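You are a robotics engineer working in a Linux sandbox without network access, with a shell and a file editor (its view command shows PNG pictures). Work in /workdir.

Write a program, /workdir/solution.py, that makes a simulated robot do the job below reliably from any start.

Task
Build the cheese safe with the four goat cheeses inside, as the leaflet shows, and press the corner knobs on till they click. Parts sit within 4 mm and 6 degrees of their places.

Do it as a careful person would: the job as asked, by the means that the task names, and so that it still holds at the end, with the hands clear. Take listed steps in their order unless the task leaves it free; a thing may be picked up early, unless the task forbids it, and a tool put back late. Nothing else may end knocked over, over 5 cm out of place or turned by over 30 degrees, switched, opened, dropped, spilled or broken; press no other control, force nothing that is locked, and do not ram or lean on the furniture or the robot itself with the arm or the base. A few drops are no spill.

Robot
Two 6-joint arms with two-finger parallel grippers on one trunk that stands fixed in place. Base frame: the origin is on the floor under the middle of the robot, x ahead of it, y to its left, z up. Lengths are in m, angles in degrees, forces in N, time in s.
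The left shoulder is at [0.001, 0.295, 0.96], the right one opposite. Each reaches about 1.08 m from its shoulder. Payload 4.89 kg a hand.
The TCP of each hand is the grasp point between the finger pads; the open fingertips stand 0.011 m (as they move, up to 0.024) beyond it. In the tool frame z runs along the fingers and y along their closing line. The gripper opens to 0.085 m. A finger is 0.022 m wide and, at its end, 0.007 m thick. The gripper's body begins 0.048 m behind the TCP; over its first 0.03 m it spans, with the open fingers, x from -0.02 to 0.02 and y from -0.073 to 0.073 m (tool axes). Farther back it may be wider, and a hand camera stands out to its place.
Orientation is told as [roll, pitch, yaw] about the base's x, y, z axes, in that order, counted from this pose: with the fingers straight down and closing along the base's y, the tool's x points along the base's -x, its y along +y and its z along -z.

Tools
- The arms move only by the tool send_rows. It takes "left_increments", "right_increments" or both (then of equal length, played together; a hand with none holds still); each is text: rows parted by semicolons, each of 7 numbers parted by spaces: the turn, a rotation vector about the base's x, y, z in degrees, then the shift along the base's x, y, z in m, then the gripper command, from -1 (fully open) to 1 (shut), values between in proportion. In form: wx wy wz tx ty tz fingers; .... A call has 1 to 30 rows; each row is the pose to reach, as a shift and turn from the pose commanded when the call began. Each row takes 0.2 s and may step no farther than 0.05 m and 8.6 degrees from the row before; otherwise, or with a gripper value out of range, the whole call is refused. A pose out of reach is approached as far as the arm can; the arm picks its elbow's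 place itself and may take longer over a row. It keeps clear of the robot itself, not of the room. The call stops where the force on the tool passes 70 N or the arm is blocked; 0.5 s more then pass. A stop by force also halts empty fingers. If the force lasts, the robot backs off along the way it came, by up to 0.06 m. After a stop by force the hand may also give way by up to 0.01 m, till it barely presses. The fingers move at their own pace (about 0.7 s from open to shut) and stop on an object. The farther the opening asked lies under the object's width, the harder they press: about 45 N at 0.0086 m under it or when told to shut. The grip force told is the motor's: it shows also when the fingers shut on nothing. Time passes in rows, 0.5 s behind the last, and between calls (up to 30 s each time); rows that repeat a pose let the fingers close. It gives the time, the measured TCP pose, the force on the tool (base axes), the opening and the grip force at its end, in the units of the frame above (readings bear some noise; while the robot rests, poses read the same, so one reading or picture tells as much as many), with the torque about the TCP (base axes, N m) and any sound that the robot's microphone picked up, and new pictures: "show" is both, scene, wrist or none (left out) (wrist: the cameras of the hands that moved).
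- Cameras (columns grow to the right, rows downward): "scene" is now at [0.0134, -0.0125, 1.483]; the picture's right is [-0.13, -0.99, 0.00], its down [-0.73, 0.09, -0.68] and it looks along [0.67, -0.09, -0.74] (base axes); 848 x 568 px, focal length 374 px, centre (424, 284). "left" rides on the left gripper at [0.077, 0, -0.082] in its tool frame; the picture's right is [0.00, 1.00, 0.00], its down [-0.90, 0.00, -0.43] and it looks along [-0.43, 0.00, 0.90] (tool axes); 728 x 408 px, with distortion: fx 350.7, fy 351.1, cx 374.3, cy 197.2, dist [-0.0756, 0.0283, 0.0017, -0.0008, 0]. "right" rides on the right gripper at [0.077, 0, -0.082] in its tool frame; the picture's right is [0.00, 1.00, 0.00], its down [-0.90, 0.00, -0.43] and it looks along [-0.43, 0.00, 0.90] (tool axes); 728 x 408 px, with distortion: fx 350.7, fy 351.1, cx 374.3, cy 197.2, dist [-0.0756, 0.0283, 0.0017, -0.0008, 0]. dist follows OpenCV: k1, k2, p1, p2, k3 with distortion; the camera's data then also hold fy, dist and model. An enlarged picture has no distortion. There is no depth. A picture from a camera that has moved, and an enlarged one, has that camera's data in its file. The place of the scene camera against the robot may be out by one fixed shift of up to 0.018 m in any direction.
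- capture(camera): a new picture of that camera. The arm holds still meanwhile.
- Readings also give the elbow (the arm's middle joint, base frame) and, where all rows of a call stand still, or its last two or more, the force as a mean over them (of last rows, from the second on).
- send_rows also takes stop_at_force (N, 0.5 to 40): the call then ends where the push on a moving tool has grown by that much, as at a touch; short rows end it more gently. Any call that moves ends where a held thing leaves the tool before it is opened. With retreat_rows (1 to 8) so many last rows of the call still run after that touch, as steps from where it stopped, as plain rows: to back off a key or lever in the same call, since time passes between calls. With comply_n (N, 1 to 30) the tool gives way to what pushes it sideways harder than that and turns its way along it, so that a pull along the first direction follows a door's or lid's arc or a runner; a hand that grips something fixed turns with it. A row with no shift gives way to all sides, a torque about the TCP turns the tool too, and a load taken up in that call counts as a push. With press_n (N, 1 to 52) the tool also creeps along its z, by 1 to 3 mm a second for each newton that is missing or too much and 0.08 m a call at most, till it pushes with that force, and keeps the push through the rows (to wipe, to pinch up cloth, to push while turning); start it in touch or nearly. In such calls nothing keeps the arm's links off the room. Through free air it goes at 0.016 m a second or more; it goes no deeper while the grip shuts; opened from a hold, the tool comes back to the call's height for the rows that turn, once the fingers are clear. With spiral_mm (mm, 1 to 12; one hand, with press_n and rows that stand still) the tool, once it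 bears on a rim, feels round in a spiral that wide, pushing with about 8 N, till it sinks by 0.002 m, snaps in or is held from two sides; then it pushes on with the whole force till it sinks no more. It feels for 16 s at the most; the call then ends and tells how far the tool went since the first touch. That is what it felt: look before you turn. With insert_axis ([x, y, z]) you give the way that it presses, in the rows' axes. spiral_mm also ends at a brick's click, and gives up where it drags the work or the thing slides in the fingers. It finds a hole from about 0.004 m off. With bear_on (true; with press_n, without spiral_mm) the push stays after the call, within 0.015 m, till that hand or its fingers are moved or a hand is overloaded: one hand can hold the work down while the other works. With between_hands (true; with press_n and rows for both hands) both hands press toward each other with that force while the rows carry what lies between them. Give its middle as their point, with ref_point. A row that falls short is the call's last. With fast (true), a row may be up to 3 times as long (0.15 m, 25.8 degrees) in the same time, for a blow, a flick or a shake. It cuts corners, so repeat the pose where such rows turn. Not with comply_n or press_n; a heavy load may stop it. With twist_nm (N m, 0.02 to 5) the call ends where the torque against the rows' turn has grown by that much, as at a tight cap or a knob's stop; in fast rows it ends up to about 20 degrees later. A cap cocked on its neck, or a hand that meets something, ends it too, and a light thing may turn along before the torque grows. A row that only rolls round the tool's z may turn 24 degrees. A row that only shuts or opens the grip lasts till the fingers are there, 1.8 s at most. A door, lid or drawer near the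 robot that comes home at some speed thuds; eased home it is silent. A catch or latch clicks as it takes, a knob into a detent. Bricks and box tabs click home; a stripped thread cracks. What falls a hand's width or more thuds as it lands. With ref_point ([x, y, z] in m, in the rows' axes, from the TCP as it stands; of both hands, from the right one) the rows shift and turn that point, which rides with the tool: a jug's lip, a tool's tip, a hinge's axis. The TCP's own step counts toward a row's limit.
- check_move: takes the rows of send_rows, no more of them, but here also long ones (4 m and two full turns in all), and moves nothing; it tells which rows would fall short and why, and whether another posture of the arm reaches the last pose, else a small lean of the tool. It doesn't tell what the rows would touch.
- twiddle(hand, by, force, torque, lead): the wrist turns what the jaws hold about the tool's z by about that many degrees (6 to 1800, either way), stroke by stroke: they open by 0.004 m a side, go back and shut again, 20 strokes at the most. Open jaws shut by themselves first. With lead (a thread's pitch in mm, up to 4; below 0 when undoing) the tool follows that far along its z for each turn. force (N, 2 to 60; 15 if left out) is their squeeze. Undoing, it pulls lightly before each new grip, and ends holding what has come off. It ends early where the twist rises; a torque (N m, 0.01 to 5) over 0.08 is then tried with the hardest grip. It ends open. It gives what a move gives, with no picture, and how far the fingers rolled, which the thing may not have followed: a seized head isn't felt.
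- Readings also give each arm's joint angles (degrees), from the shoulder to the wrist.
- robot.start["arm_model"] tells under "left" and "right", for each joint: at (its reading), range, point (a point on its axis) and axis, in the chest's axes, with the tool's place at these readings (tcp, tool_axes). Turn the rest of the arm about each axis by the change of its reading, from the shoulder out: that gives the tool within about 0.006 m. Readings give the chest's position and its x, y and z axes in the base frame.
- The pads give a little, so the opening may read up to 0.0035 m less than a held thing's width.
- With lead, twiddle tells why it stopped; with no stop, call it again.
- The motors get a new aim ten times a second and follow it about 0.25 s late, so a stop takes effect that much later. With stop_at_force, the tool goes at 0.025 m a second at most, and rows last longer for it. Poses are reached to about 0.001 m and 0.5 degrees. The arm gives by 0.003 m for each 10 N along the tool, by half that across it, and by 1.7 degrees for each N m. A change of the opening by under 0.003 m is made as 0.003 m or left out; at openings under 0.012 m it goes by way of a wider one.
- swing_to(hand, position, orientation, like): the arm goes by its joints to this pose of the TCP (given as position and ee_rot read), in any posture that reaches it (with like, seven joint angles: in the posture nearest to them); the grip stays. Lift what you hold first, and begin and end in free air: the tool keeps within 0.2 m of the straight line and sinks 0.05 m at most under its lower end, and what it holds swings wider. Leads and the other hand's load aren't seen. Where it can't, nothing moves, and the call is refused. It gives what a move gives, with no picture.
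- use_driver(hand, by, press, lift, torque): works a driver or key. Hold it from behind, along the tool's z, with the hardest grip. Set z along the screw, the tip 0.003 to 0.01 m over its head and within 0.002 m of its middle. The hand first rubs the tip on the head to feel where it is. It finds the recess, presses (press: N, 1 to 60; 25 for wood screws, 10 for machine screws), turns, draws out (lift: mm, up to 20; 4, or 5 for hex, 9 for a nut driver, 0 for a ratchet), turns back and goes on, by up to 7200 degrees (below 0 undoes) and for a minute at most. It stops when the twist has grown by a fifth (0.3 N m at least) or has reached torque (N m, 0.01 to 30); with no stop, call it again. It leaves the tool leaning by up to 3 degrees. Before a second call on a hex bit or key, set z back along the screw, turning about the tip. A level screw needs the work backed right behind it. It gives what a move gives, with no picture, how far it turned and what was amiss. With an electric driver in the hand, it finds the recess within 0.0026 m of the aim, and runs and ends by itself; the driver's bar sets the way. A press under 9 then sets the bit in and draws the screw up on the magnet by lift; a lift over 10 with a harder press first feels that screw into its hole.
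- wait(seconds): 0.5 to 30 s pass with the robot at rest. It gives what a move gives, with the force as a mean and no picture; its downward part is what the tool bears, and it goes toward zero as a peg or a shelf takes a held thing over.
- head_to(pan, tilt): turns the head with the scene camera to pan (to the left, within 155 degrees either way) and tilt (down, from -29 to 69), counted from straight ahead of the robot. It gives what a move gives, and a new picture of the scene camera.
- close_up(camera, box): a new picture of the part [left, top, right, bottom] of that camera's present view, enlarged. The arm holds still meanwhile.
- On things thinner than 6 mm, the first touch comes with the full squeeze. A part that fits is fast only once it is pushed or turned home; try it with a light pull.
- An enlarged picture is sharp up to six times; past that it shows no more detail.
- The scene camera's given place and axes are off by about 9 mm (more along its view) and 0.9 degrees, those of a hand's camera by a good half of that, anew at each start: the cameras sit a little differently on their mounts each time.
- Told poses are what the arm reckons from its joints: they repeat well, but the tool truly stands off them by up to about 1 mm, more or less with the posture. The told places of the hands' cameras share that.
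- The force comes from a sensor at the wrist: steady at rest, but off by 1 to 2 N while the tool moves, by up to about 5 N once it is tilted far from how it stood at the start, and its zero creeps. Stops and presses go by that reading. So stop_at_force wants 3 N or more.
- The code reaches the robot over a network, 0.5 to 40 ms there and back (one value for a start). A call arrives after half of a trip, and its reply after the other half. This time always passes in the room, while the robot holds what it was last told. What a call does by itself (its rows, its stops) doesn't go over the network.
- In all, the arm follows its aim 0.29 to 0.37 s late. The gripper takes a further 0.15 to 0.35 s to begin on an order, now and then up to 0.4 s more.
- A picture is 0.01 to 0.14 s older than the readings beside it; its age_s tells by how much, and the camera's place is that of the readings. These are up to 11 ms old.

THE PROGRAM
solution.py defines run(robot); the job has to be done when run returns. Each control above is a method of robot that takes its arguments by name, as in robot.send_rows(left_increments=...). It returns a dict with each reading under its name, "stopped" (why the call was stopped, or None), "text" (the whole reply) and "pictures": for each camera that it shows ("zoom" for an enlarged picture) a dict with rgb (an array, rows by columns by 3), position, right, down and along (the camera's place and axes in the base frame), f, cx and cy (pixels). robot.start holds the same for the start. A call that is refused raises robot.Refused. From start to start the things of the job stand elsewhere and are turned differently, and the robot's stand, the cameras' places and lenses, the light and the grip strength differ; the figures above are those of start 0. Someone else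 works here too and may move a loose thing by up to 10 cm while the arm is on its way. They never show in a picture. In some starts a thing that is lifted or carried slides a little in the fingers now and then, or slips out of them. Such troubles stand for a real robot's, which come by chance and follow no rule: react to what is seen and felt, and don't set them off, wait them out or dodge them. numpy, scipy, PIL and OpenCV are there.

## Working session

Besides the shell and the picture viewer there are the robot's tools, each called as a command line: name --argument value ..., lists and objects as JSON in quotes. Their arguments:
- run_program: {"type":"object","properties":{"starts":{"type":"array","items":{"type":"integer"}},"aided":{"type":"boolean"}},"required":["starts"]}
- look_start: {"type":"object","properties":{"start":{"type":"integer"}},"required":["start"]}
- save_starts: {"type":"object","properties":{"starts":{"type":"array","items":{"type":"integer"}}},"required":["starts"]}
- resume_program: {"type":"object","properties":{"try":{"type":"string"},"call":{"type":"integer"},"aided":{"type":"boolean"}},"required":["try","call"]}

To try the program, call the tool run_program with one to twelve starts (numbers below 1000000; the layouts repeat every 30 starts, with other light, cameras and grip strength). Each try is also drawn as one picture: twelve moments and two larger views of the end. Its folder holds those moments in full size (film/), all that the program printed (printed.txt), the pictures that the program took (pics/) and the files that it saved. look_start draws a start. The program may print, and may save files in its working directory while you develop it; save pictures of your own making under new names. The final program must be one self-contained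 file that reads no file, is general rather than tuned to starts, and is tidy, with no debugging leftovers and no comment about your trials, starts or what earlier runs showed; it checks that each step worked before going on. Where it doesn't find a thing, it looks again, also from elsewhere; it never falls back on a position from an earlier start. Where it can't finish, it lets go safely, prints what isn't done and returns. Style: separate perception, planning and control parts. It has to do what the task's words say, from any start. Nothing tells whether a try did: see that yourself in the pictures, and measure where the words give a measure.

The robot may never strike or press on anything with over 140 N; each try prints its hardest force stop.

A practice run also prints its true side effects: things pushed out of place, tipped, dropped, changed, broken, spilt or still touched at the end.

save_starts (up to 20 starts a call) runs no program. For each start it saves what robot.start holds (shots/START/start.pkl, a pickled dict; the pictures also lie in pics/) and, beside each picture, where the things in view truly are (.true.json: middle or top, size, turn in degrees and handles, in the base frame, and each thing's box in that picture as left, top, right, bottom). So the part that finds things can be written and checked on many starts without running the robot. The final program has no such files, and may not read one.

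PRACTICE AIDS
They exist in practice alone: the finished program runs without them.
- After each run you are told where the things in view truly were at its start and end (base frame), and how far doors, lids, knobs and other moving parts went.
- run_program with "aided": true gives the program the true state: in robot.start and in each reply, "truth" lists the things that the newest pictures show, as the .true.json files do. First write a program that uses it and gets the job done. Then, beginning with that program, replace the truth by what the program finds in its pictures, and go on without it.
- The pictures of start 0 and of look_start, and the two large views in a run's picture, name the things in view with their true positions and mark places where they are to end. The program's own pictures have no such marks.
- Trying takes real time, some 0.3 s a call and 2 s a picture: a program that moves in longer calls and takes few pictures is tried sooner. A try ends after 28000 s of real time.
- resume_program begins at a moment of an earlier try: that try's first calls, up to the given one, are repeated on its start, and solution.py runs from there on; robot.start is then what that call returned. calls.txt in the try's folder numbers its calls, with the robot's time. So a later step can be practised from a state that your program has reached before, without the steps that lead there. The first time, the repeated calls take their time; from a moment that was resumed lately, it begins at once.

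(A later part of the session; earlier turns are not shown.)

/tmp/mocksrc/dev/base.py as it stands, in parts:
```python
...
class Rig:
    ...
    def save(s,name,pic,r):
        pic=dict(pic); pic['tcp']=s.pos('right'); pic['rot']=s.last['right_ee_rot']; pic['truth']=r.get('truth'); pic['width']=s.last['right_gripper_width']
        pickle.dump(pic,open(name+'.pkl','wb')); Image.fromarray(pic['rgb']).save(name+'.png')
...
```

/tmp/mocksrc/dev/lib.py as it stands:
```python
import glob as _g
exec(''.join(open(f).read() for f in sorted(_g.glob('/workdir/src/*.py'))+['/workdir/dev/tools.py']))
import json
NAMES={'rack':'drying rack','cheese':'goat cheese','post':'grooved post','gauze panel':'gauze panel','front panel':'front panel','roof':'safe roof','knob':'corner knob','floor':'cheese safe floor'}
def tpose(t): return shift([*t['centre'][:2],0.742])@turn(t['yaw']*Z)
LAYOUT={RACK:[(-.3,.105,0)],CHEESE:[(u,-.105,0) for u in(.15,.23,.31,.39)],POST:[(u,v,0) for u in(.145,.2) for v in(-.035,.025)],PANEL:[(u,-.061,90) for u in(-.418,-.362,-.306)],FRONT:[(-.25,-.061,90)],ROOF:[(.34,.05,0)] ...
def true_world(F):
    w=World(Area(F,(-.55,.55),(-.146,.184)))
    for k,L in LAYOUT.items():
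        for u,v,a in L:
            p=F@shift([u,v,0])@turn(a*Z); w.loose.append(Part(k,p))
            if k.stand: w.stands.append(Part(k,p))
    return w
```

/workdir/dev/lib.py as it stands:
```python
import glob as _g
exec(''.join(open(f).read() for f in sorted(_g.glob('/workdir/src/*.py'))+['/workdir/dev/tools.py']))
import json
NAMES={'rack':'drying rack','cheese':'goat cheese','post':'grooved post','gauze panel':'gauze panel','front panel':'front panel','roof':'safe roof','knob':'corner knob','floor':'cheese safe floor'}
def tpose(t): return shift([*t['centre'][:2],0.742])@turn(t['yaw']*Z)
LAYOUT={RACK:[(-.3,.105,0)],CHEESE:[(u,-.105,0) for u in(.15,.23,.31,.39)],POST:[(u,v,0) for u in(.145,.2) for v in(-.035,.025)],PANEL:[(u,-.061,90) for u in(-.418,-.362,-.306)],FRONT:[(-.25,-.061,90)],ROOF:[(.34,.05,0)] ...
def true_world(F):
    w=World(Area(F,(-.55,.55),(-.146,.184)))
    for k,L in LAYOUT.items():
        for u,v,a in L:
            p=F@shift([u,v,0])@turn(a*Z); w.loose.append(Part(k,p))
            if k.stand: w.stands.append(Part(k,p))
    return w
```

```bash
cd /workdir; cat src/00_head.py src/20_kit.py; ls runs/031_start395/pics | sed -n 1,200p | tr '\n' ' '
```

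```text
"""Builds the cheese safe of the leaflet with the right arm; the left one helps to set fallen parts upright.

The program has four parts: geometry (the shapes of the kit and of the hand), perception (finding
and measuring things in pictures), planning (grasps and collision-free paths) and control (moving
the arm and carrying out the leaflet's steps). Lengths are in metres, angles in degrees, forces in
newtons; a pose is a 4 x 4 matrix in the base frame unless its name says otherwise.
"""

import collections
import contextlib
import copy
import functools
import itertools
import re
from dataclasses import dataclass, field, replace

import cv2
import numpy as np
from scipy import ndimage
from scipy.optimize import linear_sum_assignment
from scipy.spatial import ConvexHull
from scipy.spatial.transform import Rotation

@dataclass(frozen=True)
class Hold:
    """How the fingers take a part. Heights count from the part's underside."""

    height: float   # middle of the stretch that the pads close on
    depth: float    # how far the fingertips reach past that
    lowest: float   # no fingertip goes lower
    width: float    # the part's width between the pads
    opening: float  # the opening to come and go with
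    step: float     # degrees between the directions in which the fingers may close
    leans: tuple    # how far the fingers may lean about that line, toward the camera's side and from it
    squeeze: float = None  # the grip force for a soft part; others get the full grip


@dataclass(frozen=True)
class Catch:
    """How the fingers can take a part that has fallen."""

    opening: float         # the opening to come with
    places: tuple          # poses on the part; the fingers come down their z and close along their y
    leans: tuple           # how far the fingers may lean about that y
    depths: tuple          # how far the fingertips may reach past a place, the best first
    skews: tuple = (0,)    # how far the pads may slant to the faces until the part is lifted
    offsets: tuple = (0,)  # how far the part may lie off their middle until they close


@dataclass(frozen=True, eq=False)
class Kind:
    """A sort of part. Its frame lies in the middle of its underside, with z up."""

    name: str
    shape: Shape         # as the cameras see it
    body: Shape          # a simpler form, to keep clear of
    contrasts: tuple     # (upright solid, height, tone): how a section stands out from around it
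    symmetry: float      # it is the same after this turn; 0 if it is round
    slots: tuple = ()    # its places in the safe, in the floor's frame
    hold: Hold = None
    catch: Catch = None
    lookalike: float = 0  # it looks much the same after this turn
    echoes: tuple = ()   # and after these shifts
    flips: tuple = ()    # and from afar, once it has fallen, after these turns about its middle
    clear: float = 0.65  # with less of its outline on edges than this, it may have fallen over
    gauze: Shape = None
    stand: Shape = None  # what props it up on the board
    travel: float = 0    # the way from where it can first touch the safe to its place
    force: float = 4     # the push with which it is put in
    press: float = 18    # the push that takes it home where it sticks
    aside: float = 0     # how far off its place it is held for the camera to see past it

    @property
    def half_width(self):
        return np.abs(self.body.corners[:, :2]).max()

    @property
    def height(self):
        return self.body.corners[:, 2].max()


LIGHTER, BROWNER = (0.12, 0, 0), (-0.3, 0.25, -0.25)
YELLOWER, GREYER = (0, 0.1, 0), (0, -0.1, 0)
GREENER, REDDER = (0, 0, 0.15), (0, 0, -0.5)

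CORNERS = ((-1, -1), (1, -1), (1, 1), (-1, 1))
POST_PITCH = 0.075
FLOOR_TOP, SLATE_TOP, RACK_TOP, WALL_TOP, ROOF_TOP, PIN_TOP = 0.03, 0.0305, 0.0415, 0.147, 0.157, 0.168


def on_each_side(offset):
    """A place at the front of the safe, and the same at its right, back and left."""
    return tuple(turn(angle * Z) @ shift(offset) for angle in (0, 90, 180, 270))


def in_each_corner(pitch, height):
    return tuple(shift((a * pitch, b * pitch, height)) for a, b in CORNERS)


def spun(heights, step):
    return tuple(shift(height * Z) @ turn(spin * Z) for height in heights for spin in range(0, 360, step))


def either_way(least, most):
    return tuple(lean for lean in range(-most, most + 1, 15) if abs(lean) >= least)


def describe_floor():
    """The plate stands on feet that don't show."""
    plate, slate = block(0.095, 0.095, 0.006, FLOOR_TOP), block(0.063, 0.063, FLOOR_TOP, SLATE_TOP)
    holes = [square(0.0061, FLOOR_TOP, (a * POST_PITCH, b * POST_PITCH)) for a, b in CORNERS]
    return Kind("floor", Shape([plate], [square(0.063, SLATE_TOP), *holes]),
                Shape([block(0.095, 0.095, 0, FLOOR_TOP)]),
                ((plate, FLOOR_TOP, YELLOWER), (slate, SLATE_TOP, GREYER)), symmetry=90)


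def describe_rack():
    slats = [box((-0.062, 0.062), (y - 0.0055, y + 0.0055), (0.007, 0.011))
             for y in np.linspace(-0.0565, 0.0565, 8)]
    handle = [turned_solid((0.006, 0.011), (0.006, 0.05)),
              turned_solid((0.006, 0.05), (0.008, 0.057), (0.008, 0.0666), (0.004, 0.069))]
    grate = block(0.062, 0.062, 0, 0.011)
    return Kind("rack", Shape(slats + handle), Shape([grate, peg(0.008, 0.011, 0.069)]),
                ((grate, 0.011, YELLOWER),), symmetry=180, lookalike=90, slots=(shift(SLATE_TOP * Z),),
                echoes=(0.016 * Y, -0.016 * Y), flips=(90 * Z,),
                hold=Hold(0.062, 0.012, 0.02, 0.016, 0.04, 15, (-30, 30)),
                catch=Catch(0.03, spun((0.061,), 15), either_way(0, 90), (0.01,)))


def describe_cheese():
    wheel = turned_solid((0.0232, 0), (0.025, 0.005), (0.025, 0.017), (0.0235, 0.0213), (0.0231, 0.0218),
                         (0.0225, 0.022))
    return Kind("cheese", Shape([wheel]), Shape([peg(0.025, 0, 0.022)]), ((wheel, 0.018, LIGHTER),),
                symmetry=0, slots=in_each_corner(0.033, RACK_TOP), force=3, clear=0.75,
                hold=Hold(0.012, 0.008, 0.004, 0.0496, 0.062, 15, (-45, 45), squeeze=6),
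                catch=Catch(0.06, spun((0.011,), 15), either_way(0, 90), (0.008, 0.003)))


def describe_post():
    """The grooves face +x and +y."""
    span = (0.019, 0.136)
    column = [box((-0.01, 0.005), (-0.01, 0.005), span), box((0.005, 0.01), (-0.01, -0.004), span),
              box((-0.01, -0.004), (0.005, 0.01), span), box((0.004, 0.01), (0.004, 0.01), span)]
    tenon = Solid(np.vstack([square(0.0045, 0), square(0.006, 0.003), square(0.006, 0.019)]))
    pin = turned_solid((0.004, 0.136), (0.004, 0.154), (0.00225, 0.157))
    shaft, socket = block(0.01, 0.01, *span), block(0.015, 0.015, 0, 0.016)
    return Kind("post", Shape([*column, tenon, pin]), Shape([shaft, tenon, peg(0.004, 0.136, 0.157)]),
                ((socket, 0.004, BROWNER), (socket, 0.014, BROWNER),
                 (shaft, 0.03, LIGHTER), (shaft, 0.08, YELLOWER), (shaft, 0.134, LIGHTER)),
                symmetry=360, lookalike=90, slots=on_each_side((-POST_PITCH, -POST_PITCH, 0.011)),
                echoes=tuple(step * 0.01 * Z for step in (-2, -1, 1, 2)), flips=(180 * X, 90 * Z, 180 * Z, 270 * Z),
                hold=Hold(0.122, 0.013, 0.03, 0.02, 0.036, 90, (-30, 30)),
                catch=Catch(0.032, spun(np.linspace(0.028, 0.127, 12), 90), either_way(30, 150),
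                            (0.008, 0.003, -0.002, -0.0055), (0, 15, -15), (0, 0.004, -0.004)),
                stand=Shape([socket]), travel=0.019, force=8)


def describe_panel(name, tone, slots, symmetry, trim=()):
    """The panel runs along x, and -y is its outer side."""
    rails = [block(0.056, 0.0035, 0, 0.012), block(0.056, 0.0035, 0.105, 0.117)]
    stiles = [Solid([[side * x, face * (0.0035 - bevel), z] for face in (-1, 1)
                     for z, bevel in ((0, 0.0015), (0.003, 0), (0.114, 0), (0.117, 0.0015))
                     for x in (0.056, 0.0693 - bevel)]) for side in (-1, 1)]
    clips = [box((x - 0.01, x + 0.01), (-0.01, 0.01), (0, 0.013)) for x in (-0.05, 0.05)]
    joints = [np.array([(x, -0.003, 0.117), (x, 0.003, 0.117)]) for x in (-0.056, 0.056)]
    sheet = block(0.0693, 0.0035, 0, 0.117)
    borders = ((0, 0.0585, (0, 0.02, -0.02, 0.04, -0.04, 0.058, -0.058)), (90, 0.0693, (0, 0.02, -0.02, 0.04, -0.04)))
    edges = tuple(shift(0.0585 * Z) @ turn((side + flip) * Y) @ shift((along, 0, out - 0.006)) @ turn(spin * Z)
                  for side, out, alongs in borders for along in alongs for flip in (0, 180) for spin in (0, 180))
    return Kind(name, Shape([*rails, *stiles, *trim], joints), Shape([sheet, *trim]),
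                ((sheet, 0.007, tone), (sheet, 0.112, tone), *((stile, 0.06, tone) for stile in stiles)),
                symmetry, slots, lookalike=180,
                echoes=tuple(step * 0.0045 * X for step in (-3, -2, -1, 1, 2, 3)),
                flips=(180 * X, 180 * Y, 180 * Z, 90 * Y), gauze=Shape([block(0.056, 0.0005, 0.012, 0.105)]),
                hold=Hold(0.111, 0.012, 0.03, 0.007, 0.026, 180, (-25, 25)), stand=Shape(clips),
                catch=Catch(0.022, edges, either_way(0, 45), (0.012, 0.007, 0.003, 0), (0, 18, -18, 32, -32),
                            (0, 0.004, -0.004)),
                travel=WALL_TOP - FLOOR_TOP, force=8)


def describe_roof():
    plate = block(0.095, 0.095, 0, 0.01)
    handle = [turned_solid((0.009, 0.01), (0.009, 0.02)),
              turned_solid((0.009, 0.02), (0.014, 0.024), (0.014, 0.036), (0.009, 0.04))]
    holes = [circle(0.0046, 0.01, (a * POST_PITCH, b * POST_PITCH), 16) for a, b in CORNERS]
    return Kind("roof", Shape([plate, *handle], [circle(0.015, 0.01), *holes]),
                Shape([plate, peg(0.014, 0.01, 0.04)]),
                ((plate, 0.01, YELLOWER), (handle[1], 0.032, BROWNER)), symmetry=90,
                slots=(shift(WALL_TOP * Z),), hold=Hold(0.03, 0.01, 0.014, 0.028, 0.05, 5, (-60, -30)),
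                catch=Catch(0.042, spun((0.03,), 15), either_way(0, 75), (0.01, 0.005)),
                travel=PIN_TOP - WALL_TOP, force=12, aside=0.1)


def describe_knob():
    dome = [(0.00985 * np.cos(angle), 0.012 + 0.011 * np.sin(angle))
            for angle in np.radians((0, 18, 36, 54, 72, 85))]
    cap = turned_solid((0.00985, 0), *dome)
    return Kind("knob", Shape([cap]), Shape([peg(0.01, 0, 0.023)]), ((cap, 0.011, BROWNER),),
                symmetry=0, slots=in_each_corner(POST_PITCH, ROOF_TOP),
                hold=Hold(0.008, 0.005, 0.003, 0.0197, 0.038, 15, (-25, 25)), clear=0.85,
                catch=Catch(0.032, spun((0.007,), 15), either_way(0, 120), (0.007, 0.0035, 0.002)),
                flips=(180 * X, *(angle * axis for angle in (45, 90, 135) for axis in circle(1, 0, sides=8))),
                travel=PIN_TOP - ROOF_TOP, force=12, press=38)


LABEL = box((-0.031, 0.031), (-0.0038, -0.003), (0.106, 0.116))
CATCH = box((-0.004, 0.004), (-0.0135, -0.003), (0.002, 0.01))
WALLS = on_each_side((0, -POST_PITCH, FLOOR_TOP))

FLOOR = describe_floor()
RACK = describe_rack()
CHEESE = describe_cheese()
POST = describe_post()
PANEL = describe_panel("gauze panel", GREENER, WALLS[1:], 180)
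FRONT = describe_panel("front panel", REDDER, WALLS[:1], 360, (LABEL, CATCH))
ROOF = describe_roof()
KNOB = describe_knob()
LEAFLET_STEPS = (RACK, CHEESE, POST, PANEL, FRONT, ROOF, KNOB)

DOWN = turn(180 * Y)
CAMERA_PLACE = np.array([0.077, 0, -0.082])
FULL_OPENING = 0.085
FINGER_HALF_WIDTH = 0.011


def fingertip(opening):
    """How far the fingertips stand beyond the tool's centre; they move on an arc."""
    return np.sqrt(0.0575 ** 2 - (opening / 2 - 0.0055) ** 2) - 0.033


def open_pads():
    """The pads of the open fingers as the hand's camera sees them: rubber and backing, with round ends."""
    tip, radius = 0.0103, 0.005
    side = [(FINGER_HALF_WIDTH, tip - 0.0375),
            *((FINGER_HALF_WIDTH - radius * (1 - np.cos(angle)), tip - radius * (1 - np.sin(angle)))
              for angle in np.radians((0, 30, 60, 90)))]
    return Shape([Solid([(a * x, b * (FULL_OPENING / 2 + y), z) for a in (-1, 1) for x, z in side for y in layer])
                  for b in (-1, 1) for layer in ((0, 0.0012), (0.0014, 0.0064))])


@functools.lru_cache(maxsize=None)
def fingers(opening):
    """The two fingers in the tool's frame: pad, finger, inner and outer link of each."""
    tip, inner, spread = fingertip(opening), opening / 2, opening / FULL_OPENING
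    knuckle_y, knuckle_z = 0.064 + 0.009 * np.sqrt(spread), -0.064 - 0.024 * spread
    pad = [(FINGER_HALF_WIDTH, inner + y, tip + z) for y in (0, 0.007) for z in (0, -0.0375)]
    finger = [(x, inner + y, tip + z) for x, y, z in (
        (0.008, 0.007, -0.008), (0.008, 0.013, -0.016), (0.0135, 0.001, -0.039), (0.0135, 0.013, -0.039),
        (0.0135, 0.031, -0.047), (0.0135, 0.031, -0.058), (0.0135, 0.001, -0.058))]
    inner_link = [(0.02, y, z) for y, z in (
        (inner + 0.003, tip - 0.04), (inner + 0.013, tip - 0.042), (inner + 0.013, tip - 0.05),
        (0.021, -0.08), (0.006, -0.08), (0.006, -0.072))]
    outer_link = [(0.022, y, z) for y, z in (
        (inner + 0.031, tip - 0.047), (knuckle_y, knuckle_z + 0.004), (knuckle_y, knuckle_z - 0.006),
        (0.03, -0.092), (0.02, -0.06))]
    return Shape([Solid([(a * x, side * y, z) for a in (-1, 1) for x, y, z in piece])
                  for side in (-1, 1) for piece in (pad, finger, inner_link, outer_link)])


def jaws(opening):
    """Points in the room that the pads sweep as they close, in the tool's frame."""
    tip, across = fingertip(opening), np.linspace(-opening / 2, opening / 2, int(opening / 0.004))
    return np.array(list(itertools.product((-0.008, 0, 0.008), across, tip - np.arange(0.002, 0.03, 0.006))))


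@functools.lru_cache(maxsize=None)
def hand(opening):
    """The whole hand in the tool's frame: fingers, palm, body and camera."""
    camera = apply(shift(CAMERA_PLACE) @ turn(-25.4 * Y), block(0.022, 0.026, -0.032, 0.004).corners)
    return fingers(opening) + Shape([block(0.022, 0.04, -0.08, -0.048), peg(0.04, -0.15, -0.075), Solid(camera)])


000_left.json 000_left.png 000_right.json 000_right.png 000_scene.json 000_scene.png 002_scene.json 002_scene.png 004_right.json 004_right.png 007_right.json 007_right.png 009_right.json 009_right.png 011_right.json 011_right.png 014_right.json 014_right.png 016_right.json 016_right.png 018_right.json 018_right.png 021_right.json 021_right.png 026_right.json 026_right.png 029_right.json 029_right.png 032_right.json 032_right.png 034_right.json 034_right.png 039_right.json 039_right.png 043_right.json 043_right.png 046_right.json 046_right.png 052_right.json 052_right.png 056_right.json 056_right.png 059_right.json 059_right.png 066_right.json 066_right.png 069_right.json 069_right.png 072_right.json 072_right.png 078_right.json 078_right.png 080_right.json 080_right.png 083_right.json 083_right.png 086_right.json 086_right.png 092_right.json 092_right.png 095_right.json 095_right.png 098_right.json 098_right.png 103_right.json 103_right.png 104_zoom.json 104_zoom.png 107_right.json 107_right.png 110_right.json 110_right.png 115_right.json 115_right.png 116_zoom.json 116_zoom.png 119_right.json 119_right.png 121_right.json 121_right.png 127_right.json 127_right.png 128_zoom.json 128_zoom.png 132_right.json 132_right.png 134_right.json 134_right.png 139_right.json 139_right.png 140_zoom.json 140_zoom.png 143_right.json 143_right.png 146_right.json 146_right.png 151_right.json 151_right.png 153_right.json 153_right.png 156_right.json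 156_right.png 158_right.json 158_right.png 160_right.json 160_right.png 162_right.json 162_right.png 165_right.json 165_right.png 174_right.json 174_right.png 176_right.json 176_right.png 178_right.json 178_right.png 183_right.json 183_right.png 184_zoom.json 184_zoom.png 191_right.json 191_right.png 195_right.json 195_right.png 198_right.json 198_right.png 200_right.json 200_right.png 202_right.json 202_right.png 204_right.json 204_right.png 206_right.json 206_right.png 208_right.json 208_right.png 210_right.json 210_right.png 213_right.json 213_right.png 215_right.json 215_right.png 217_right.json 217_right.png 219_right.json 219_right.png 221_right.json 221_right.png 223_right.json 223_right.png 225_right.json 225_right.png 227_right.json 227_right.png 229_right.json 229_right.png 236_right.json 236_right.png 241_right.json 241_right.png 244_right.json 244_right.png 246_right.json 246_right.png 248_right.json 248_right.png 250_right.json 250_right.png 252_right.json 252_right.png 254_right.json 254_right.png 256_right.json 256_right.png 259_right.json 259_right.png 261_right.json 261_right.png 263_right.json 263_right.png 265_right.json 265_right.png 267_right.json 267_right.png 269_right.json 269_right.png 272_right.json 272_right.png 274_right.json 274_right.png 276_right.json 276_right.png 278_right.json 278_right.png 280_right.json 280_right.png 282_right.json 282_right.png 284_right.json 284_right.png 
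```

```bash
cd /workdir; export OMP_NUM_THREADS=1 OPENBLAS_NUM_THREADS=1; python - <<'E'
from PIL import Image
ns=['183_right','184_zoom','191_right','195_right','198_right','200_right']
W=Image.new('RGB',(728*2,408*3))
for i,n in enumerate(ns):
    im=Image.open(f'runs/031_start395/pics/{n}.png').convert('RGB'); im.thumbnail((728,408)); W.paste(im,((i%2)*728,(i//2)*408))
W.save('view/t.png')
E
cat dev/data.py | head -60
```

```text
exec(open('/workdir/dev/lib.py').read())
def wview(p,M=np.eye(4)):
    p=loadpic(p)
    T=p['tool'] if 'tool' in p else frame(Rotation.from_euler('xyz',p['rot'],degrees=True).as_matrix(),p['tcp'])@DOWN
    v=View(p,M,[(fingers(round(p.get('width',0.085),3)),T)]); v.tool=T; v.truth=p.get('truth'); return v
def floor_of(tr): return tpose([t for t in tr if 'floor' in t['name']][0])
def load006(s):
    vs=[wview(f'/workdir/runs/006_start{s}/{n}.pkl') for n in('s0','s1','s2')]
    F=floor_of(sum([v.truth for v in vs],[]))
    def posed(v): return F@shift(v[:3])@turn(v[3:6])
    def mounted(v): return shift(v[6:9])@turn(v[9:])
    def sample(v,r):
        for w in vs: w.mount=mounted(v)
        return [EdgeSamples(w,FLOOR.shape,posed(v),(),r) for w in vs]
    v,q,l=adjust(sample,lambda v,g:g.predicted(posed(v),g.view.told@mounted(v)),(.0007,.0007,.0005,.2,.2,.3,.006,.006,.006,.7,.7,.7),(0.02,0.012,0.005,0.002,0.001))
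    for w in vs: w.mount=mounted(v)
    near={n:wview(f'/workdir/runs/006_start{s}/{n}.pkl',mounted(v)) for n in('post','pan','knob','rack','ch1','ch2','ch3','ch4')}
    return levelled(posed(v)),vs,near
def load008(s):
    R,c=records(f'008_start{s}'); st=c[12]
    return st['floor'],[recview(R,n,st['mount']) for n in(4,6,8,10,12)],R,c
SURVEYS=[os.path.basename(p) for p in sorted(glob.glob('/workdir/runs/0*_start*')) if os.path.basename(p)[:3] in('008','010','011') or os.path.basename(p) in('009_start304','009_start306')]
def survey_views(run):
    """Raw wrist views of a recorded survey (mount = identity), the true floor, and the records."""
    R,c=records(run); n=5 if run[:3] in('008','009') else 9
    idx=[i for i,e in enumerate(R) if e[0]=='capture' and e[1]['camera']=='right'][:n]
    tr=sum([R[i][2].get('truth') or [] for i in idx],[])
    return [recview(R,i) for i in idx],floor_of(tr),R
def true_mount(vs,F):
    def posed(v): return F@shift(v[:3])@turn(v[3:6])
    def mounted(v): return shift(v[6:9])@turn(v[9:])
    def sample(v,r):
        for w in vs: w.mount=mounted(v)
        return [EdgeSamples(w,FLOOR.shape,posed(v),(),r) for w in vs]
    v,q,l=adjust(sample,lambda v,g:g.predicted(posed(v),g.view.told@mounted(v)),(.0007,.0007,.00001,.2,.2,.4,.006,.006,.006,.7,.7,.7),(0.02,0.012,0.005,0.002,0.001))
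    for w in vs: w.mount=mounted(v)
    return mounted(v),posed(v),q
def aligned(run):
    F,M=pickle.load(open('/workdir/dev/aligned.pkl','rb'))[run]; vs=survey_views(run)[0]
    for v,m in zip(vs,M): v.mount=m
    return vs,F
```

View /workdir/view/t.png

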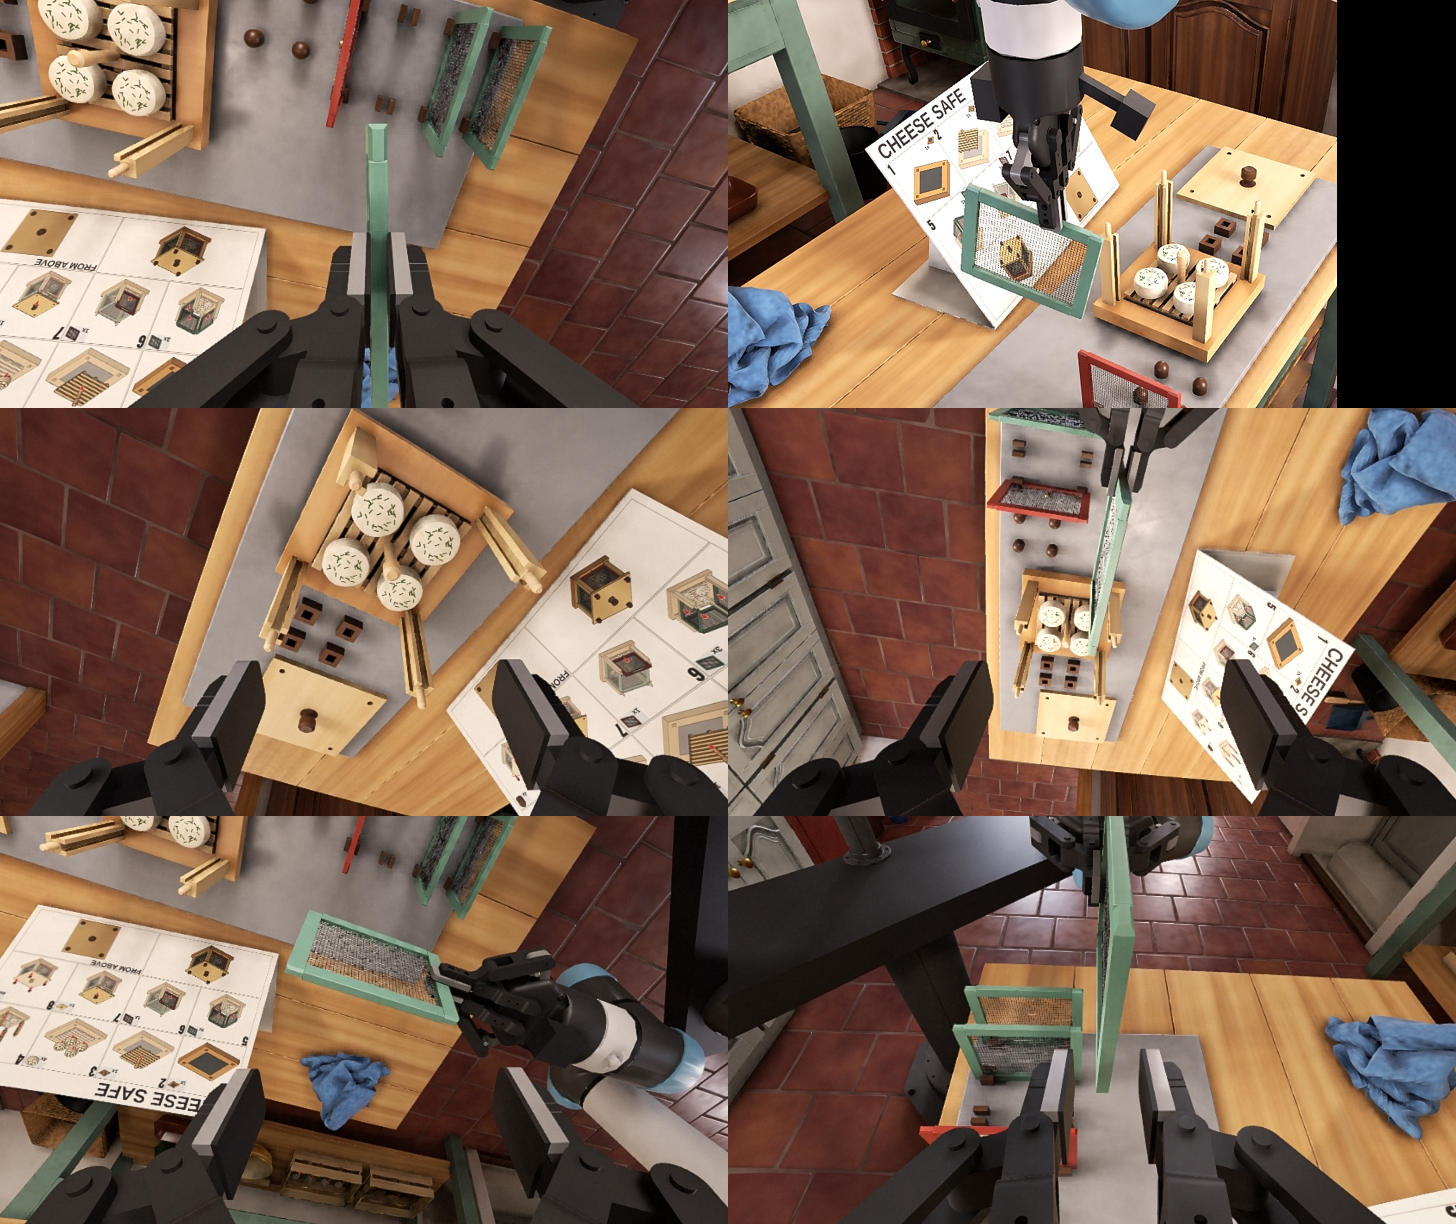

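```bash
cd /workdir; cat dev/lib.py | head -90; sed -n 1,60p dev/harness.py
```

```text
import glob as _g
exec(''.join(open(f).read() for f in sorted(_g.glob('/workdir/src/*.py'))+['/workdir/dev/tools.py']))
import json
NAMES={'rack':'drying rack','cheese':'goat cheese','post':'grooved post','gauze panel':'gauze panel','front panel':'front panel','roof':'safe roof','knob':'corner knob','floor':'cheese safe floor'}
def tpose(t): return shift([*t['centre'][:2],0.742])@turn(t['yaw']*Z)
LAYOUT={RACK:[(-.3,.105,0)],CHEESE:[(u,-.105,0) for u in(.15,.23,.31,.39)],POST:[(u,v,0) for u in(.145,.2) for v in(-.035,.025)],PANEL:[(u,-.061,90) for u in(-.418,-.362,-.306)],FRONT:[(-.25,-.061,90)],ROOF:[(.34,.05,0)],KNOB:[(u,v,0) for u in(-.14,-.195) for v in(-.107,-.047)]}
def true_world(F):
    w=World(Area(F,(-.55,.55),(-.146,.184)))
    for k,L in LAYOUT.items():
        for u,v,a in L:
            p=F@shift([u,v,0])@turn(a*Z); w.loose.append(Part(k,p))
            if k.stand: w.stands.append(Part(k,p))
    return w


# ---- development harness ----
import pickle as _pk, time as _time, traceback as _tb, base64 as _b64, zlib as _zl
np.set_printoptions(precision=4,suppress=True,linewidth=250)
_KINDS={k.name:k for k in (FLOOR,*LEAFLET_STEPS)}
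_NAMES={'rack':'drying rack','cheese':'goat cheese','post':'grooved post','gauze panel':'gauze panel','front panel':'front panel','roof':'safe roof','knob':'corner knob','floor':'cheese safe floor'}
class _S: n=0; log=None; truth=[]; verbose=False; notes=[]; t=0; quiet=False; cpu=0
def _log(*a,show=False):
    s=' '.join(str(x) for x in a)
    if _S.log: _S.log.write(s+'\n'); _S.log.flush()
    if (show or _S.verbose) and not _S.quiet: print(s)
def _d(a,b):
    r,v=difference(a,b); R=a[:3,:3].T
    return '(%.1f %.1f %.1f mm; %.1f %.1f %.1f)'%(*(1000*R@v),*(R@r))
def _true(name,pose,kind=None):
    k=_KINDS[name]; c=apply(pose,k.height/2*Z)
    T=[t for t in _S.truth if t['name']==_NAMES[name]]
    if not T: return ''
    t=min(T,key=lambda t:np.linalg.norm(c-t['centre']))
    e=1000*pose[:3,:3].T@(c-t['centre'])
    return 'err(%.1f %.1f %.1f; yaw %.1f tilt %s)'%(*e,(yaw_of(pose)-t['yaw']+180)%360-180,t['tilt'])
def _state(b):
    w=b.world
    return dict(mount=b.arm.mount,opening=b.arm.opening,strength=b.arm.strength,board=(w.board.pose,w.board.xs,w.board.ys),floor=w.floor,built=[(k.name,s) for k,s in w.built],
                loose=[(p.kind.name,p.pose) for p in w.loose if not p.views],stands=[(p.kind.name,p.pose) for p in w.stands],kin=b.planner.kinematics.__dict__,kin2=b.planner.helper.kinematics.__dict__,
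                last=w.last_seen,dropped=b.dropped,proud=w.proud,head={k:getattr(b.head,k) for k in('told','mount','focal','middle','distortion','size')})
def _pack(p): return {getattr(k,'name',k):np.uint8(np.round(np.log(c/1e-7+1)*16)) for k,c in p.chances.items()}
def _restore(b,s):
    b.arm.mount=s['mount']; b.arm.opening=s['opening']; b.arm.strength=s.get('strength',45)
    w=b.world=World(Area(*s['board'])); w.floor=s['floor']; ks=[Kinematics.__new__(Kinematics) for _ in range(2)]
    ks[0].__dict__.update(s['kin']); ks[1].__dict__.update(s['kin2']); b.planner=Rescue(*ks,w)
    w.built=[(_KINDS[k],i) for k,i in s['built']]; w.loose=[Part(_KINDS[k],p) for k,p in s['loose']]; w.stands=[Part(_KINDS[k],p) for k,p in s['stands']]
    if 'head' in s: b.head=View.__new__(View); b.head.__dict__.update(s['head'])
    w.last_seen=s['last']; b.dropped=s['dropped']; w.proud=s['proud']
    if 'palette' in s: w.palette=Palette.__new__(Palette); w.palette.chances={_KINDS.get(k,k):np.float32((np.exp(c/16)-1)*1e-7) for k,c in s['palette'].items()}
def _where(kind,pose,w):
    m=kind.shape.middle(pose); T=[t for t in _S.truth if t['name']==_NAMES[kind.name]]; s='uvh %s tilt %.0f yaw %.0f'%(apply(inverse(w.floor),m).round(4),tilt_of(pose),yaw_of(inverse(w.floor)@pose))
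    if T:
        t=min(T,key=lambda t:np.linalg.norm(m-t['centre'])); s+=' err %s true tilt %s'%((1000*(m-t['centre'])).round(1),t['tilt'])
    return s
def note(tag,*a):
    _S.notes.append((_S.n,tag,*a))
    if tag=='checkpoint':
        if _S.rec: _pk.dump(('checkpoint',_S.n,_state(a[0])),_S.rec); _S.rec.flush()
        _log('== call',_S.n,'t %.0f cpu %.0f'%(_S.t,_time.process_time()),'built',len(a[0].world.built))
    elif tag=='mount': _log('mount',_d(np.eye(4),a[0]),'q %.2f'%a[1].quality,'floor',a[1].pose[:3,3],_true('floor',a[1].pose),show=True)
    elif tag=='surveyed':
        w=a[0]
        if _S.rec: _pk.dump(('palette',-1,_pack(w.palette)),_S.rec)
        _log('found',{k.name[:5]:len(w.loose_parts(k)) for k in LEAFLET_STEPS},show=True)
        for p in w.loose: _log('  ',p.kind.name,(inverse(w.floor)@p.pose)[:3,3],round(yaw_of(inverse(w.floor)@p.pose),1),_true(p.kind.name,p.pose))
    elif tag=='loose': _log(' loose',a[0],'q %.2f/%.0f'%(a[1].quality,a[1].length),_d(a[2],a[1].pose),_true(a[0],a[1].pose))
    elif tag=='placed': _log(' placed',a[0],a[3],'q %.2f/%.0f'%(a[1].quality,a[1].length),_d(a[2],a[1].pose),_true(a[0],a[2]))
    elif tag=='held':
        job,held,tool,w=a; name=job.kind.name
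        _log(' held',name,'q %.2f/%.0f'%(held.quality,held.length),(held.matched/np.maximum(held.shown,1)).round(2),held.shown.round(),'vs grip',_d(tool@inverse(job.grip),held.pose),_true(name,held.pose))
    elif tag=='safe':
        safe,job,tool=a
        _log(' safe q %.2f/%.0f'%(safe.quality,safe.length),_true('floor',safe.pose),'part vs seat',_d(safe.pose@job.seat,tool@inverse(job.grip)))
```

```bash
cd /workdir; cat src/30_view.py; grep -n "== call" runs/031_start395/log.txt | head -20
```

```text
# ======================================================================================
# Perception
# ======================================================================================

class View:
    """A picture, its camera, and the hand that stood in front of the camera."""

    DIRECTIONS = 8
    UNSEEN = -10000  # the pixel of a point that isn't in front of the camera

    def __init__(self, picture, mount=np.eye(4), hand=()):
        self.rgb = np.asarray(picture["rgb"], np.float32)
        axes = np.column_stack([picture["right"], picture["down"], picture["along"]])
        self.told = rigid(frame(axes, picture["position"]))
        self.mount = mount
        self.hand = list(hand)
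        self.focal = np.array([picture["f"], picture.get("fy", picture["f"])])
        self.middle = np.array([picture["cx"], picture["cy"]]) - 0.5
        self.distortion = picture.get("dist")
        self.size = np.array(self.rgb.shape[1::-1])

    @property
    def pose(self):
        return self.told @ self.mount

    def pixels(self, local):
        """The pixels of points in the camera's frame."""
        depth = np.maximum(local[..., 2], 1e-3)
        x, y = (local[..., 0] / depth).clip(-2, 2), (local[..., 1] / depth).clip(-2, 2)
        if self.distortion is not None:
            k1, k2, p1, p2, k3 = self.distortion
            r2 = x * x + y * y
            scale = 1 + r2 * (k1 + r2 * (k2 + r2 * k3))
            x, y = (x * scale + 2 * p1 * x * y + p2 * (r2 + 2 * x * x),
                    y * scale + p1 * (r2 + 2 * y * y) + 2 * p2 * x * y)
        pixels = np.stack([x, y], axis=-1) * self.focal + self.middle
        return np.where(local[..., 2:] > 0.01, pixels, self.UNSEEN)

    def project(self, points):
        return self.pixels(apply(inverse(self.pose), points))

    def contains(self, pixels, border=3):
        return ((pixels >= border) & (pixels <= self.size - 1 - border)).all(axis=-1)

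    def hidden(self, points, bodies):
        """Whether the hand or one of the bodies, (shape, pose) pairs, hides each point."""
        hidden = np.zeros(len(points), bool)
        eye = self.pose[:3, 3]
        sights = unit(points - eye)
        for shape, pose in [*self.hand, *bodies]:
            toward = shape.middle(pose) - eye
            if (toward @ toward - (sights @ toward) ** 2).min(initial=1) < (shape.radius + 0.001) ** 2:
                back = inverse(pose)
                hidden |= shape.hides(apply(back, points), apply(back, eye), -0.001)
        return hidden

    def channels(self):
        """Brightness and two colour differences, each scaled so that its grain has a slope of about 1."""
        red, green, blue = np.moveaxis(self.rgb, -1, 0)
        channels = np.dstack([(red + green + blue) / 3, red - green, green - blue])
        slopes = np.gradient(cv2.GaussianBlur(channels, (0, 0), 0.5, sigmaY=1.2), axis=1)[::3, ::3]
        grain = np.percentile(np.abs(slopes), 35, axis=(0, 1)) / 0.454
        return channels / np.maximum(grain, 0.3).astype(np.float32)

    def edge_maps(self):
        """For each direction, how clearly an edge that faces this way passes near each pixel."""
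        down, across = np.gradient(cv2.GaussianBlur(self.channels, (0, 0), 0.8), axis=(0, 1))
        slopes = ((across + 1j * down) ** 2).sum(axis=2)
        doubled = np.exp(-2j * np.pi * np.arange(self.DIRECTIONS) / self.DIRECTIONS).astype(np.complex64)
        clear = clarity(np.sqrt(np.abs(slopes)))
        return np.array([cv2.blur(clear * (unit_slopes.real.clip(0) ** 2), (3, 3))
                         for unit_slopes in doubled[:, None, None] * (slopes / (np.abs(slopes) + 1e-6))])

    def uncovered(self):
        """1 where the picture shows the room, 0 where it shows the hand."""
        mask = np.ones(self.rgb.shape[:2], np.float32)
        for shape, pose in self.hand:
            for solid in shape.solids:
                pixels = self.project(apply(pose, solid.corners)).round().astype(np.int32)
                if pixels.min() > self.UNSEEN:
                    cv2.fillConvexPoly(mask, cv2.convexHull(pixels), 0)
        return cv2.erode(mask, np.ones((7, 7)))

    def tones(self):
        """Lightness, yellowness and greenness. Their differences don't depend on exposure or colour cast."""
        red, green, blue = np.moveaxis(np.log(cv2.GaussianBlur(self.rgb, (0, 0), 0.8) + 12), -1, 0)
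        return np.dstack([(red + green + blue) / 3, (red + green) / 2 - blue, green - red])

    def render(self, scenery):
        """For each pixel, which thing of the scenery it shows (-1 for none), and how far ahead that is."""
        grid = np.dstack(np.meshgrid(*(np.arange(0, length, 2) for length in self.size)))
        slopes = cv2.undistortPoints(((grid - self.middle) / self.focal).reshape(-1, 1, 2), np.eye(3),
                                     np.array(self.distortion, float))
        rays = np.dstack([slopes.reshape(grid.shape), np.ones(grid.shape[:2])]).astype(np.float32)
        sights = unit(rays)
        things, depths = np.full(grid.shape[:2], -1), np.full(grid.shape[:2], np.inf)
        for index, (shape, pose) in enumerate(scenery):
            local = inverse(self.pose) @ pose
            for solid in shape.solids:
                toward = apply(local, solid.centre)
                near = toward @ toward - (sights @ toward) ** 2 < solid.radius ** 2
                normals = solid.planes[:, :3] @ local[:3, :3].T
                rates = rays[near] @ normals.T + 1e-9
                crossings = (normals @ local[:3, 3] - solid.planes[:, 3]) / rates
                enter = np.where(rates < 0, crossings, 0).max(axis=1, initial=0)
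                leave = np.where(rates > 0, crossings, np.inf).min(axis=1, initial=np.inf)
                hit = (enter > 0) & (enter < np.minimum(leave, depths[near]))
                near[near] = hit
                things[near], depths[near] = index, enter[hit]
        return tuple(image.repeat(2, axis=0).repeat(2, axis=1)[:self.size[1], :self.size[0]]
                     for image in (things, depths))

    def sample(self, image, points):
        return cv2.remap(image, self.project(points).astype(np.float32), None, cv2.INTER_LINEAR)

    def tones_at(self, points, bodies):
        """The tones of those points that the picture shows."""
        shown = self.contains(self.project(points)) & ~self.hidden(points, bodies)
        return self.sample(self.tones, points[None])[0, shown]


def clarity(slope):
    """From 0 for a slope that may be grain to 1 for a sharp edge."""
    return (slope > 5) * slope / (slope + 12)


class EdgeSamples:
    """Points on a shape's visible outline, and the picture's edges on a line across each."""

    STEP = 0.5

    def __init__(self, view, shape, pose, others, reach=None, count=400):
        self.view, self.pose = view, pose
        eye = apply(inverse(pose), view.pose[:3, 3])
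        starts, ends = shape.outline(eye)
        from_px, to_px = view.project(apply(pose, starts)), view.project(apply(pose, ends))
        lengths = np.linalg.norm(to_px - from_px, axis=1) * view.contains(from_px) * view.contains(to_px)
        totals = np.cumsum(lengths)
        self.spacing = max(3.0, totals[-1] / count)
        marks = np.arange(1.0, totals[-1], self.spacing)
        index = np.searchsorted(totals, marks)
        share = ((totals[index] - marks) / lengths[index])[:, None]
        self.points = ends[index] + share * (starts[index] - ends[index])
        if not len(marks):
            return
        shown = ~shape.hides(self.points, eye, 1e-4) & ~view.hidden(apply(pose, self.points), others)
        self.points = self.points[shown]
        along = unit(to_px - from_px)[index[shown]]
        self.normals = along[:, ::-1] * (1, -1)
        self.origins = view.project(apply(pose, self.points))
        if reach and shown.any():
            self.pixel = np.linalg.norm(self.points - eye, axis=1).mean() / view.focal[0]
            self._scan(along, min(60.0, reach / self.pixel + 2.0))

    def support(self, shifts):
        """How much of the outline lies near edges of the picture after each of these shifts."""
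        pixels = self.view.project(apply(self.pose, self.points + shifts[:, None])).round().astype(int)
        columns, rows = np.moveaxis(pixels.clip(0, self.view.size - 1), -1, 0)
        angles = np.arctan2(self.normals[:, 1], self.normals[:, 0])
        directions = np.round(angles / np.pi * View.DIRECTIONS).astype(int) % View.DIRECTIONS
        return self.spacing * self.view.edge_maps[directions, rows, columns].sum(axis=1)

    def _scan(self, along, span):
        """Finds the colour steps on each line: their offsets in pixels and their strengths."""
        steps = np.arange(-int(span / self.STEP) - 6, int(span / self.STEP) + 7) * self.STEP
        lines = self.origins[:, None] + steps[:, None] * self.normals[:, None]
        profile = np.mean([
            cv2.remap(self.view.channels, (lines + side * along[:, None]).astype(np.float32), None,
                      cv2.INTER_CUBIC, borderMode=cv2.BORDER_REPLICATE)
            for side in (-1.5, 0.0, 1.5)], axis=0)
        slope = ndimage.gaussian_filter1d(profile, 1.5, axis=1, order=1) / self.STEP
        slope = np.linalg.norm(slope, axis=2)[:, 5:-5]
        before, here, after = slope[:, :-2], slope[:, 1:-1], slope[:, 2:]
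        peak = (here > before) & (here >= after)
        bend = np.minimum(before - 2 * here + after, -1e-6)
        self.offsets = steps[6:-6] + self.STEP * (0.5 * (before - after) / bend).clip(-1, 1)
        self.strengths = peak * clarity(here)

    def predicted(self, pose, camera=None):
        """Where the points fall on their lines for another pose of the shape or the camera."""
        camera = self.view.pose if camera is None else camera
        pixels = self.view.pixels(apply(inverse(camera) @ pose, self.points))
        return np.einsum("ij,ij->i", pixels - self.origins, self.normals)

    def match(self, predicted, width):
        """The miss to the likeliest edge of each point, and how far that edge is trusted."""
        misses = self.offsets - predicted[:, None]
        likely = self.strengths * np.exp(-0.5 * (misses / width) ** 2)
        best = np.arange(len(misses)), likely.argmax(axis=1)
        return misses[best], likely[best]


def adjust(sample, place, spread, reaches):
    """Finds the parameters that bring outlines onto the pictures' edges.

    sample(parameters, reach) gives EdgeSamples, place(parameters, samples) their predicted offsets,
    and spread is each parameter's standard deviation about zero. Returns the parameters, and for
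    each view the pixels of outline that lie on an edge and those that show at all.
    """
    spread = np.asarray(spread, float)
    free = np.flatnonzero(spread)
    values = np.zeros(len(spread))
    for reach in reaches:
        groups = [group for group in sample(values, reach) if len(group.points) > 4]
        if not groups:
            return values, np.zeros(0), np.zeros(0)
        slopes = []
        for group in groups:
            base = place(values, group)
            slopes.append(np.column_stack([
                (place(values + 0.01 * spread * np.eye(len(spread))[k], group) - base) / 0.01
                for k in free]))
        for narrowing in (0.6, 0.6, 0.45, 0.45, 0.3, 0.3, 0.2, 0.2):
            normal, pull = np.eye(len(free)), -values[free] / spread[free]
            for group, slope in zip(groups, slopes):
                width = max(1.0, narrowing * reach / group.pixel)
                misses, trust = group.match(place(values, group), width)
                weights = trust / (4 * width ** 2)
                normal += slope.T @ (slope * weights[:, None])
                pull += slope.T @ (misses * weights)
            values[free] += np.linalg.solve(normal, pull) * spread[free]
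    matched = []
    for group in groups:
        width = max(1.0, 0.0004 / group.pixel)
        misses, trust = group.match(place(values, group), width)
        matched.append(group.spacing * np.sum((np.abs(misses) < width) & (trust > 0.12)))
    return values, np.array(matched), np.array([group.spacing * len(group.points) for group in groups])


@dataclass(eq=False)
class Fit:
    pose: np.ndarray
    matched: np.ndarray  # for each view, the pixels of outline that lie on edges
    shown: np.ndarray    # and all that it shows

    @property
    def length(self):
        return self.shown.sum()

    @property
    def quality(self):
        return self.matched.sum() / max(self.length, 1)

    @property
    def convincing(self):
        return self.quality > 0.6 and self.length > 40

    @property
    def evidence(self):
        return self.length * (self.quality - 0.55)

    def witnesses(self, length):
        """How many views show at least that much of the outline, and bear it out."""
        return np.sum((self.shown > length) & (self.matched > 0.55 * self.shown))


def best_of(fits):
    return max(fits, key=lambda fit: fit.evidence)


def snap(shape, guesses, views, others, plane=(X, Y), span=0.016, pitch=0.002):
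    """The shift of one of the guessed poses, in a plane of its own, that puts most of the outline near edges."""
    offsets = np.arange(-span, span + pitch / 2, pitch)
    shifts = np.array(list(itertools.product(offsets, offsets))) @ plane
    scores = np.zeros((len(guesses), len(shifts)))
    for guess, score in zip(guesses, scores):
        groups = [EdgeSamples(view, shape, guess, others, count=120) for view in views]
        groups = [group for group in groups if len(group.points)]
        score += sum(group.support(shifts) for group in groups)
        score /= 20 + sum(group.spacing * len(group.points) for group in groups)
    guess, index = np.unravel_index(scores.argmax(), scores.shape)
    return guesses[guess] @ shift(shifts[index])


def fit_shape(shape, guess, views, spread, others=(), axes=None, reaches=(0.005, 0.002, 0.001), slack=0):
    """Refines a pose. spread holds its three shifts and three turns about axes (or its own).

    The last view may be off by about slack pixels.
    """
    axes = guess if axes is None else axes
    relative = inverse(axes) @ guess

    def posed(values):
        return axes @ shift(values[:3]) @ turn(values[3:6]) @ relative

    values, *support = adjust(
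        lambda values, reach: [EdgeSamples(view, shape, posed(values), others, reach) for view in views],
        lambda values, group: group.predicted(posed(values)) + (group.view is views[-1]) * group.normals @ values[6:],
        (*spread, slack, slack), reaches)
    return Fit(rigid(posed(values)), *support)


def align(view, sights, spread=(0, 0, 0, 0.25, 0.25, 0.25), reaches=(0.002,)):
    """Takes out a view's own small shift and turn, by known things: (shape, pose, the bodies around it)."""
    mount = view.mount

    def mounted(values):
        return mount @ shift(values[:3]) @ turn(values[3:])

    def sample(values, reach):
        view.mount = mounted(values)
        return [EdgeSamples(view, *sight, reach, count=100) for sight in sights]

    view.mount = mounted(adjust(
        sample, lambda values, group: group.predicted(group.pose, view.told @ mounted(values)), spread, reaches)[0])


def fit_mount(shape, guess, views, doubt):
    """Corrects the views' mount, whose place is off by about doubt, by a shape that stands still."""
    mount = views[0].mount

    def posed(values):
        return guess @ shift(values[:3]) @ turn(values[3:6])

    def mounted(values):
        return mount @ shift(values[6:9]) @ turn(values[9:])

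    def sample(values, reach):
        for view in views:
            view.mount = mounted(values)
        return [EdgeSamples(view, shape, posed(values), (), reach) for view in views]

    values, *support = adjust(
        sample, lambda values, group: group.predicted(posed(values), group.view.told @ mounted(values)),
        (0.01, 0.01, 0.01, 0.2, 0.2, 2.0, doubt, doubt, doubt, 0.7, 0.7, 0.7), (0.02, 0.012, 0.005, 0.002, 0.001))
    for view in views:
        view.mount = mounted(values)
    return Fit(rigid(posed(values)), *support)


def fit_pads(views):
    """Where the open pads seem to be, in the tool's frame, in views of the hand's camera."""
    views = [copy.copy(view) for view in views]
    for view in views:
        (_, tool), = view.hand
        view.told, view.hand = inverse(tool) @ view.told, []
    pads = open_pads()
    starts = itertools.product((-0.0015, 0.0015), (-0.001, 0.001), np.arange(-0.013, 0.014, 0.002))
    rough = best_of(fit_shape(pads, shift(start), views[:1], (0.001, 0.001, 0.001, 0, 0, 0), reaches=(0.002, 0.001))
                    for start in starts)
    return fit_shape(pads, rough.pose, views, (0.001, 0.001, 0.001, 0, 0, 0), reaches=(0.001, 0.0005))


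def calibrate(shape, guess, views):
    """Sets the true mount of the hand's camera in its views, and fits the shape that they show.

    The shape tells how the camera is turned; the pads tell better where it sits.
    """
    fit = fit_mount(shape, guess, views, 0.006)
    pads = fit_pads(views)
    note("pads", pads.pose[:3, 3], pads.quality)
    if pads.quality < 0.3:
        return fit
    for view in views:
        (_, tool), = view.hand
        view.mount = inverse(view.told) @ tool @ inverse(pads.pose) @ inverse(tool) @ view.pose
    return fit_mount(shape, fit.pose, views, 0.0002)
77:== call 16 t 22 cpu 12 built 0
100:== call 27 t 50 cpu 14 built 0
119:== call 36 t 62 cpu 15 built 1
143:== call 46 t 83 cpu 20 built 2
168:== call 56 t 104 cpu 25 built 3
198:== call 68 t 130 cpu 32 built 4
225:== call 78 t 152 cpu 37 built 5
248:== call 88 t 172 cpu 39 built 6
272:== call 98 t 197 cpu 46 built 7
298:== call 109 t 219 cpu 48 built 8
324:== call 119 t 240 cpu 52 built 9
348:== call 128 t 256 cpu 54 built 9
420:== call 173 t 356 cpu 73 built 9
426:== call 177 t 359 cpu 73 built 9
432:== call 181 t 362 cpu 73 built 9
438:== call 185 t 365 cpu 74 built 9
444:== call 189 t 369 cpu 74 built 9
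450:== call 193 t 372 cpu 74 built 9
459:== call 200 t 384 cpu 75 built 9
479:== call 210 t 404 cpu 78 built 9
```

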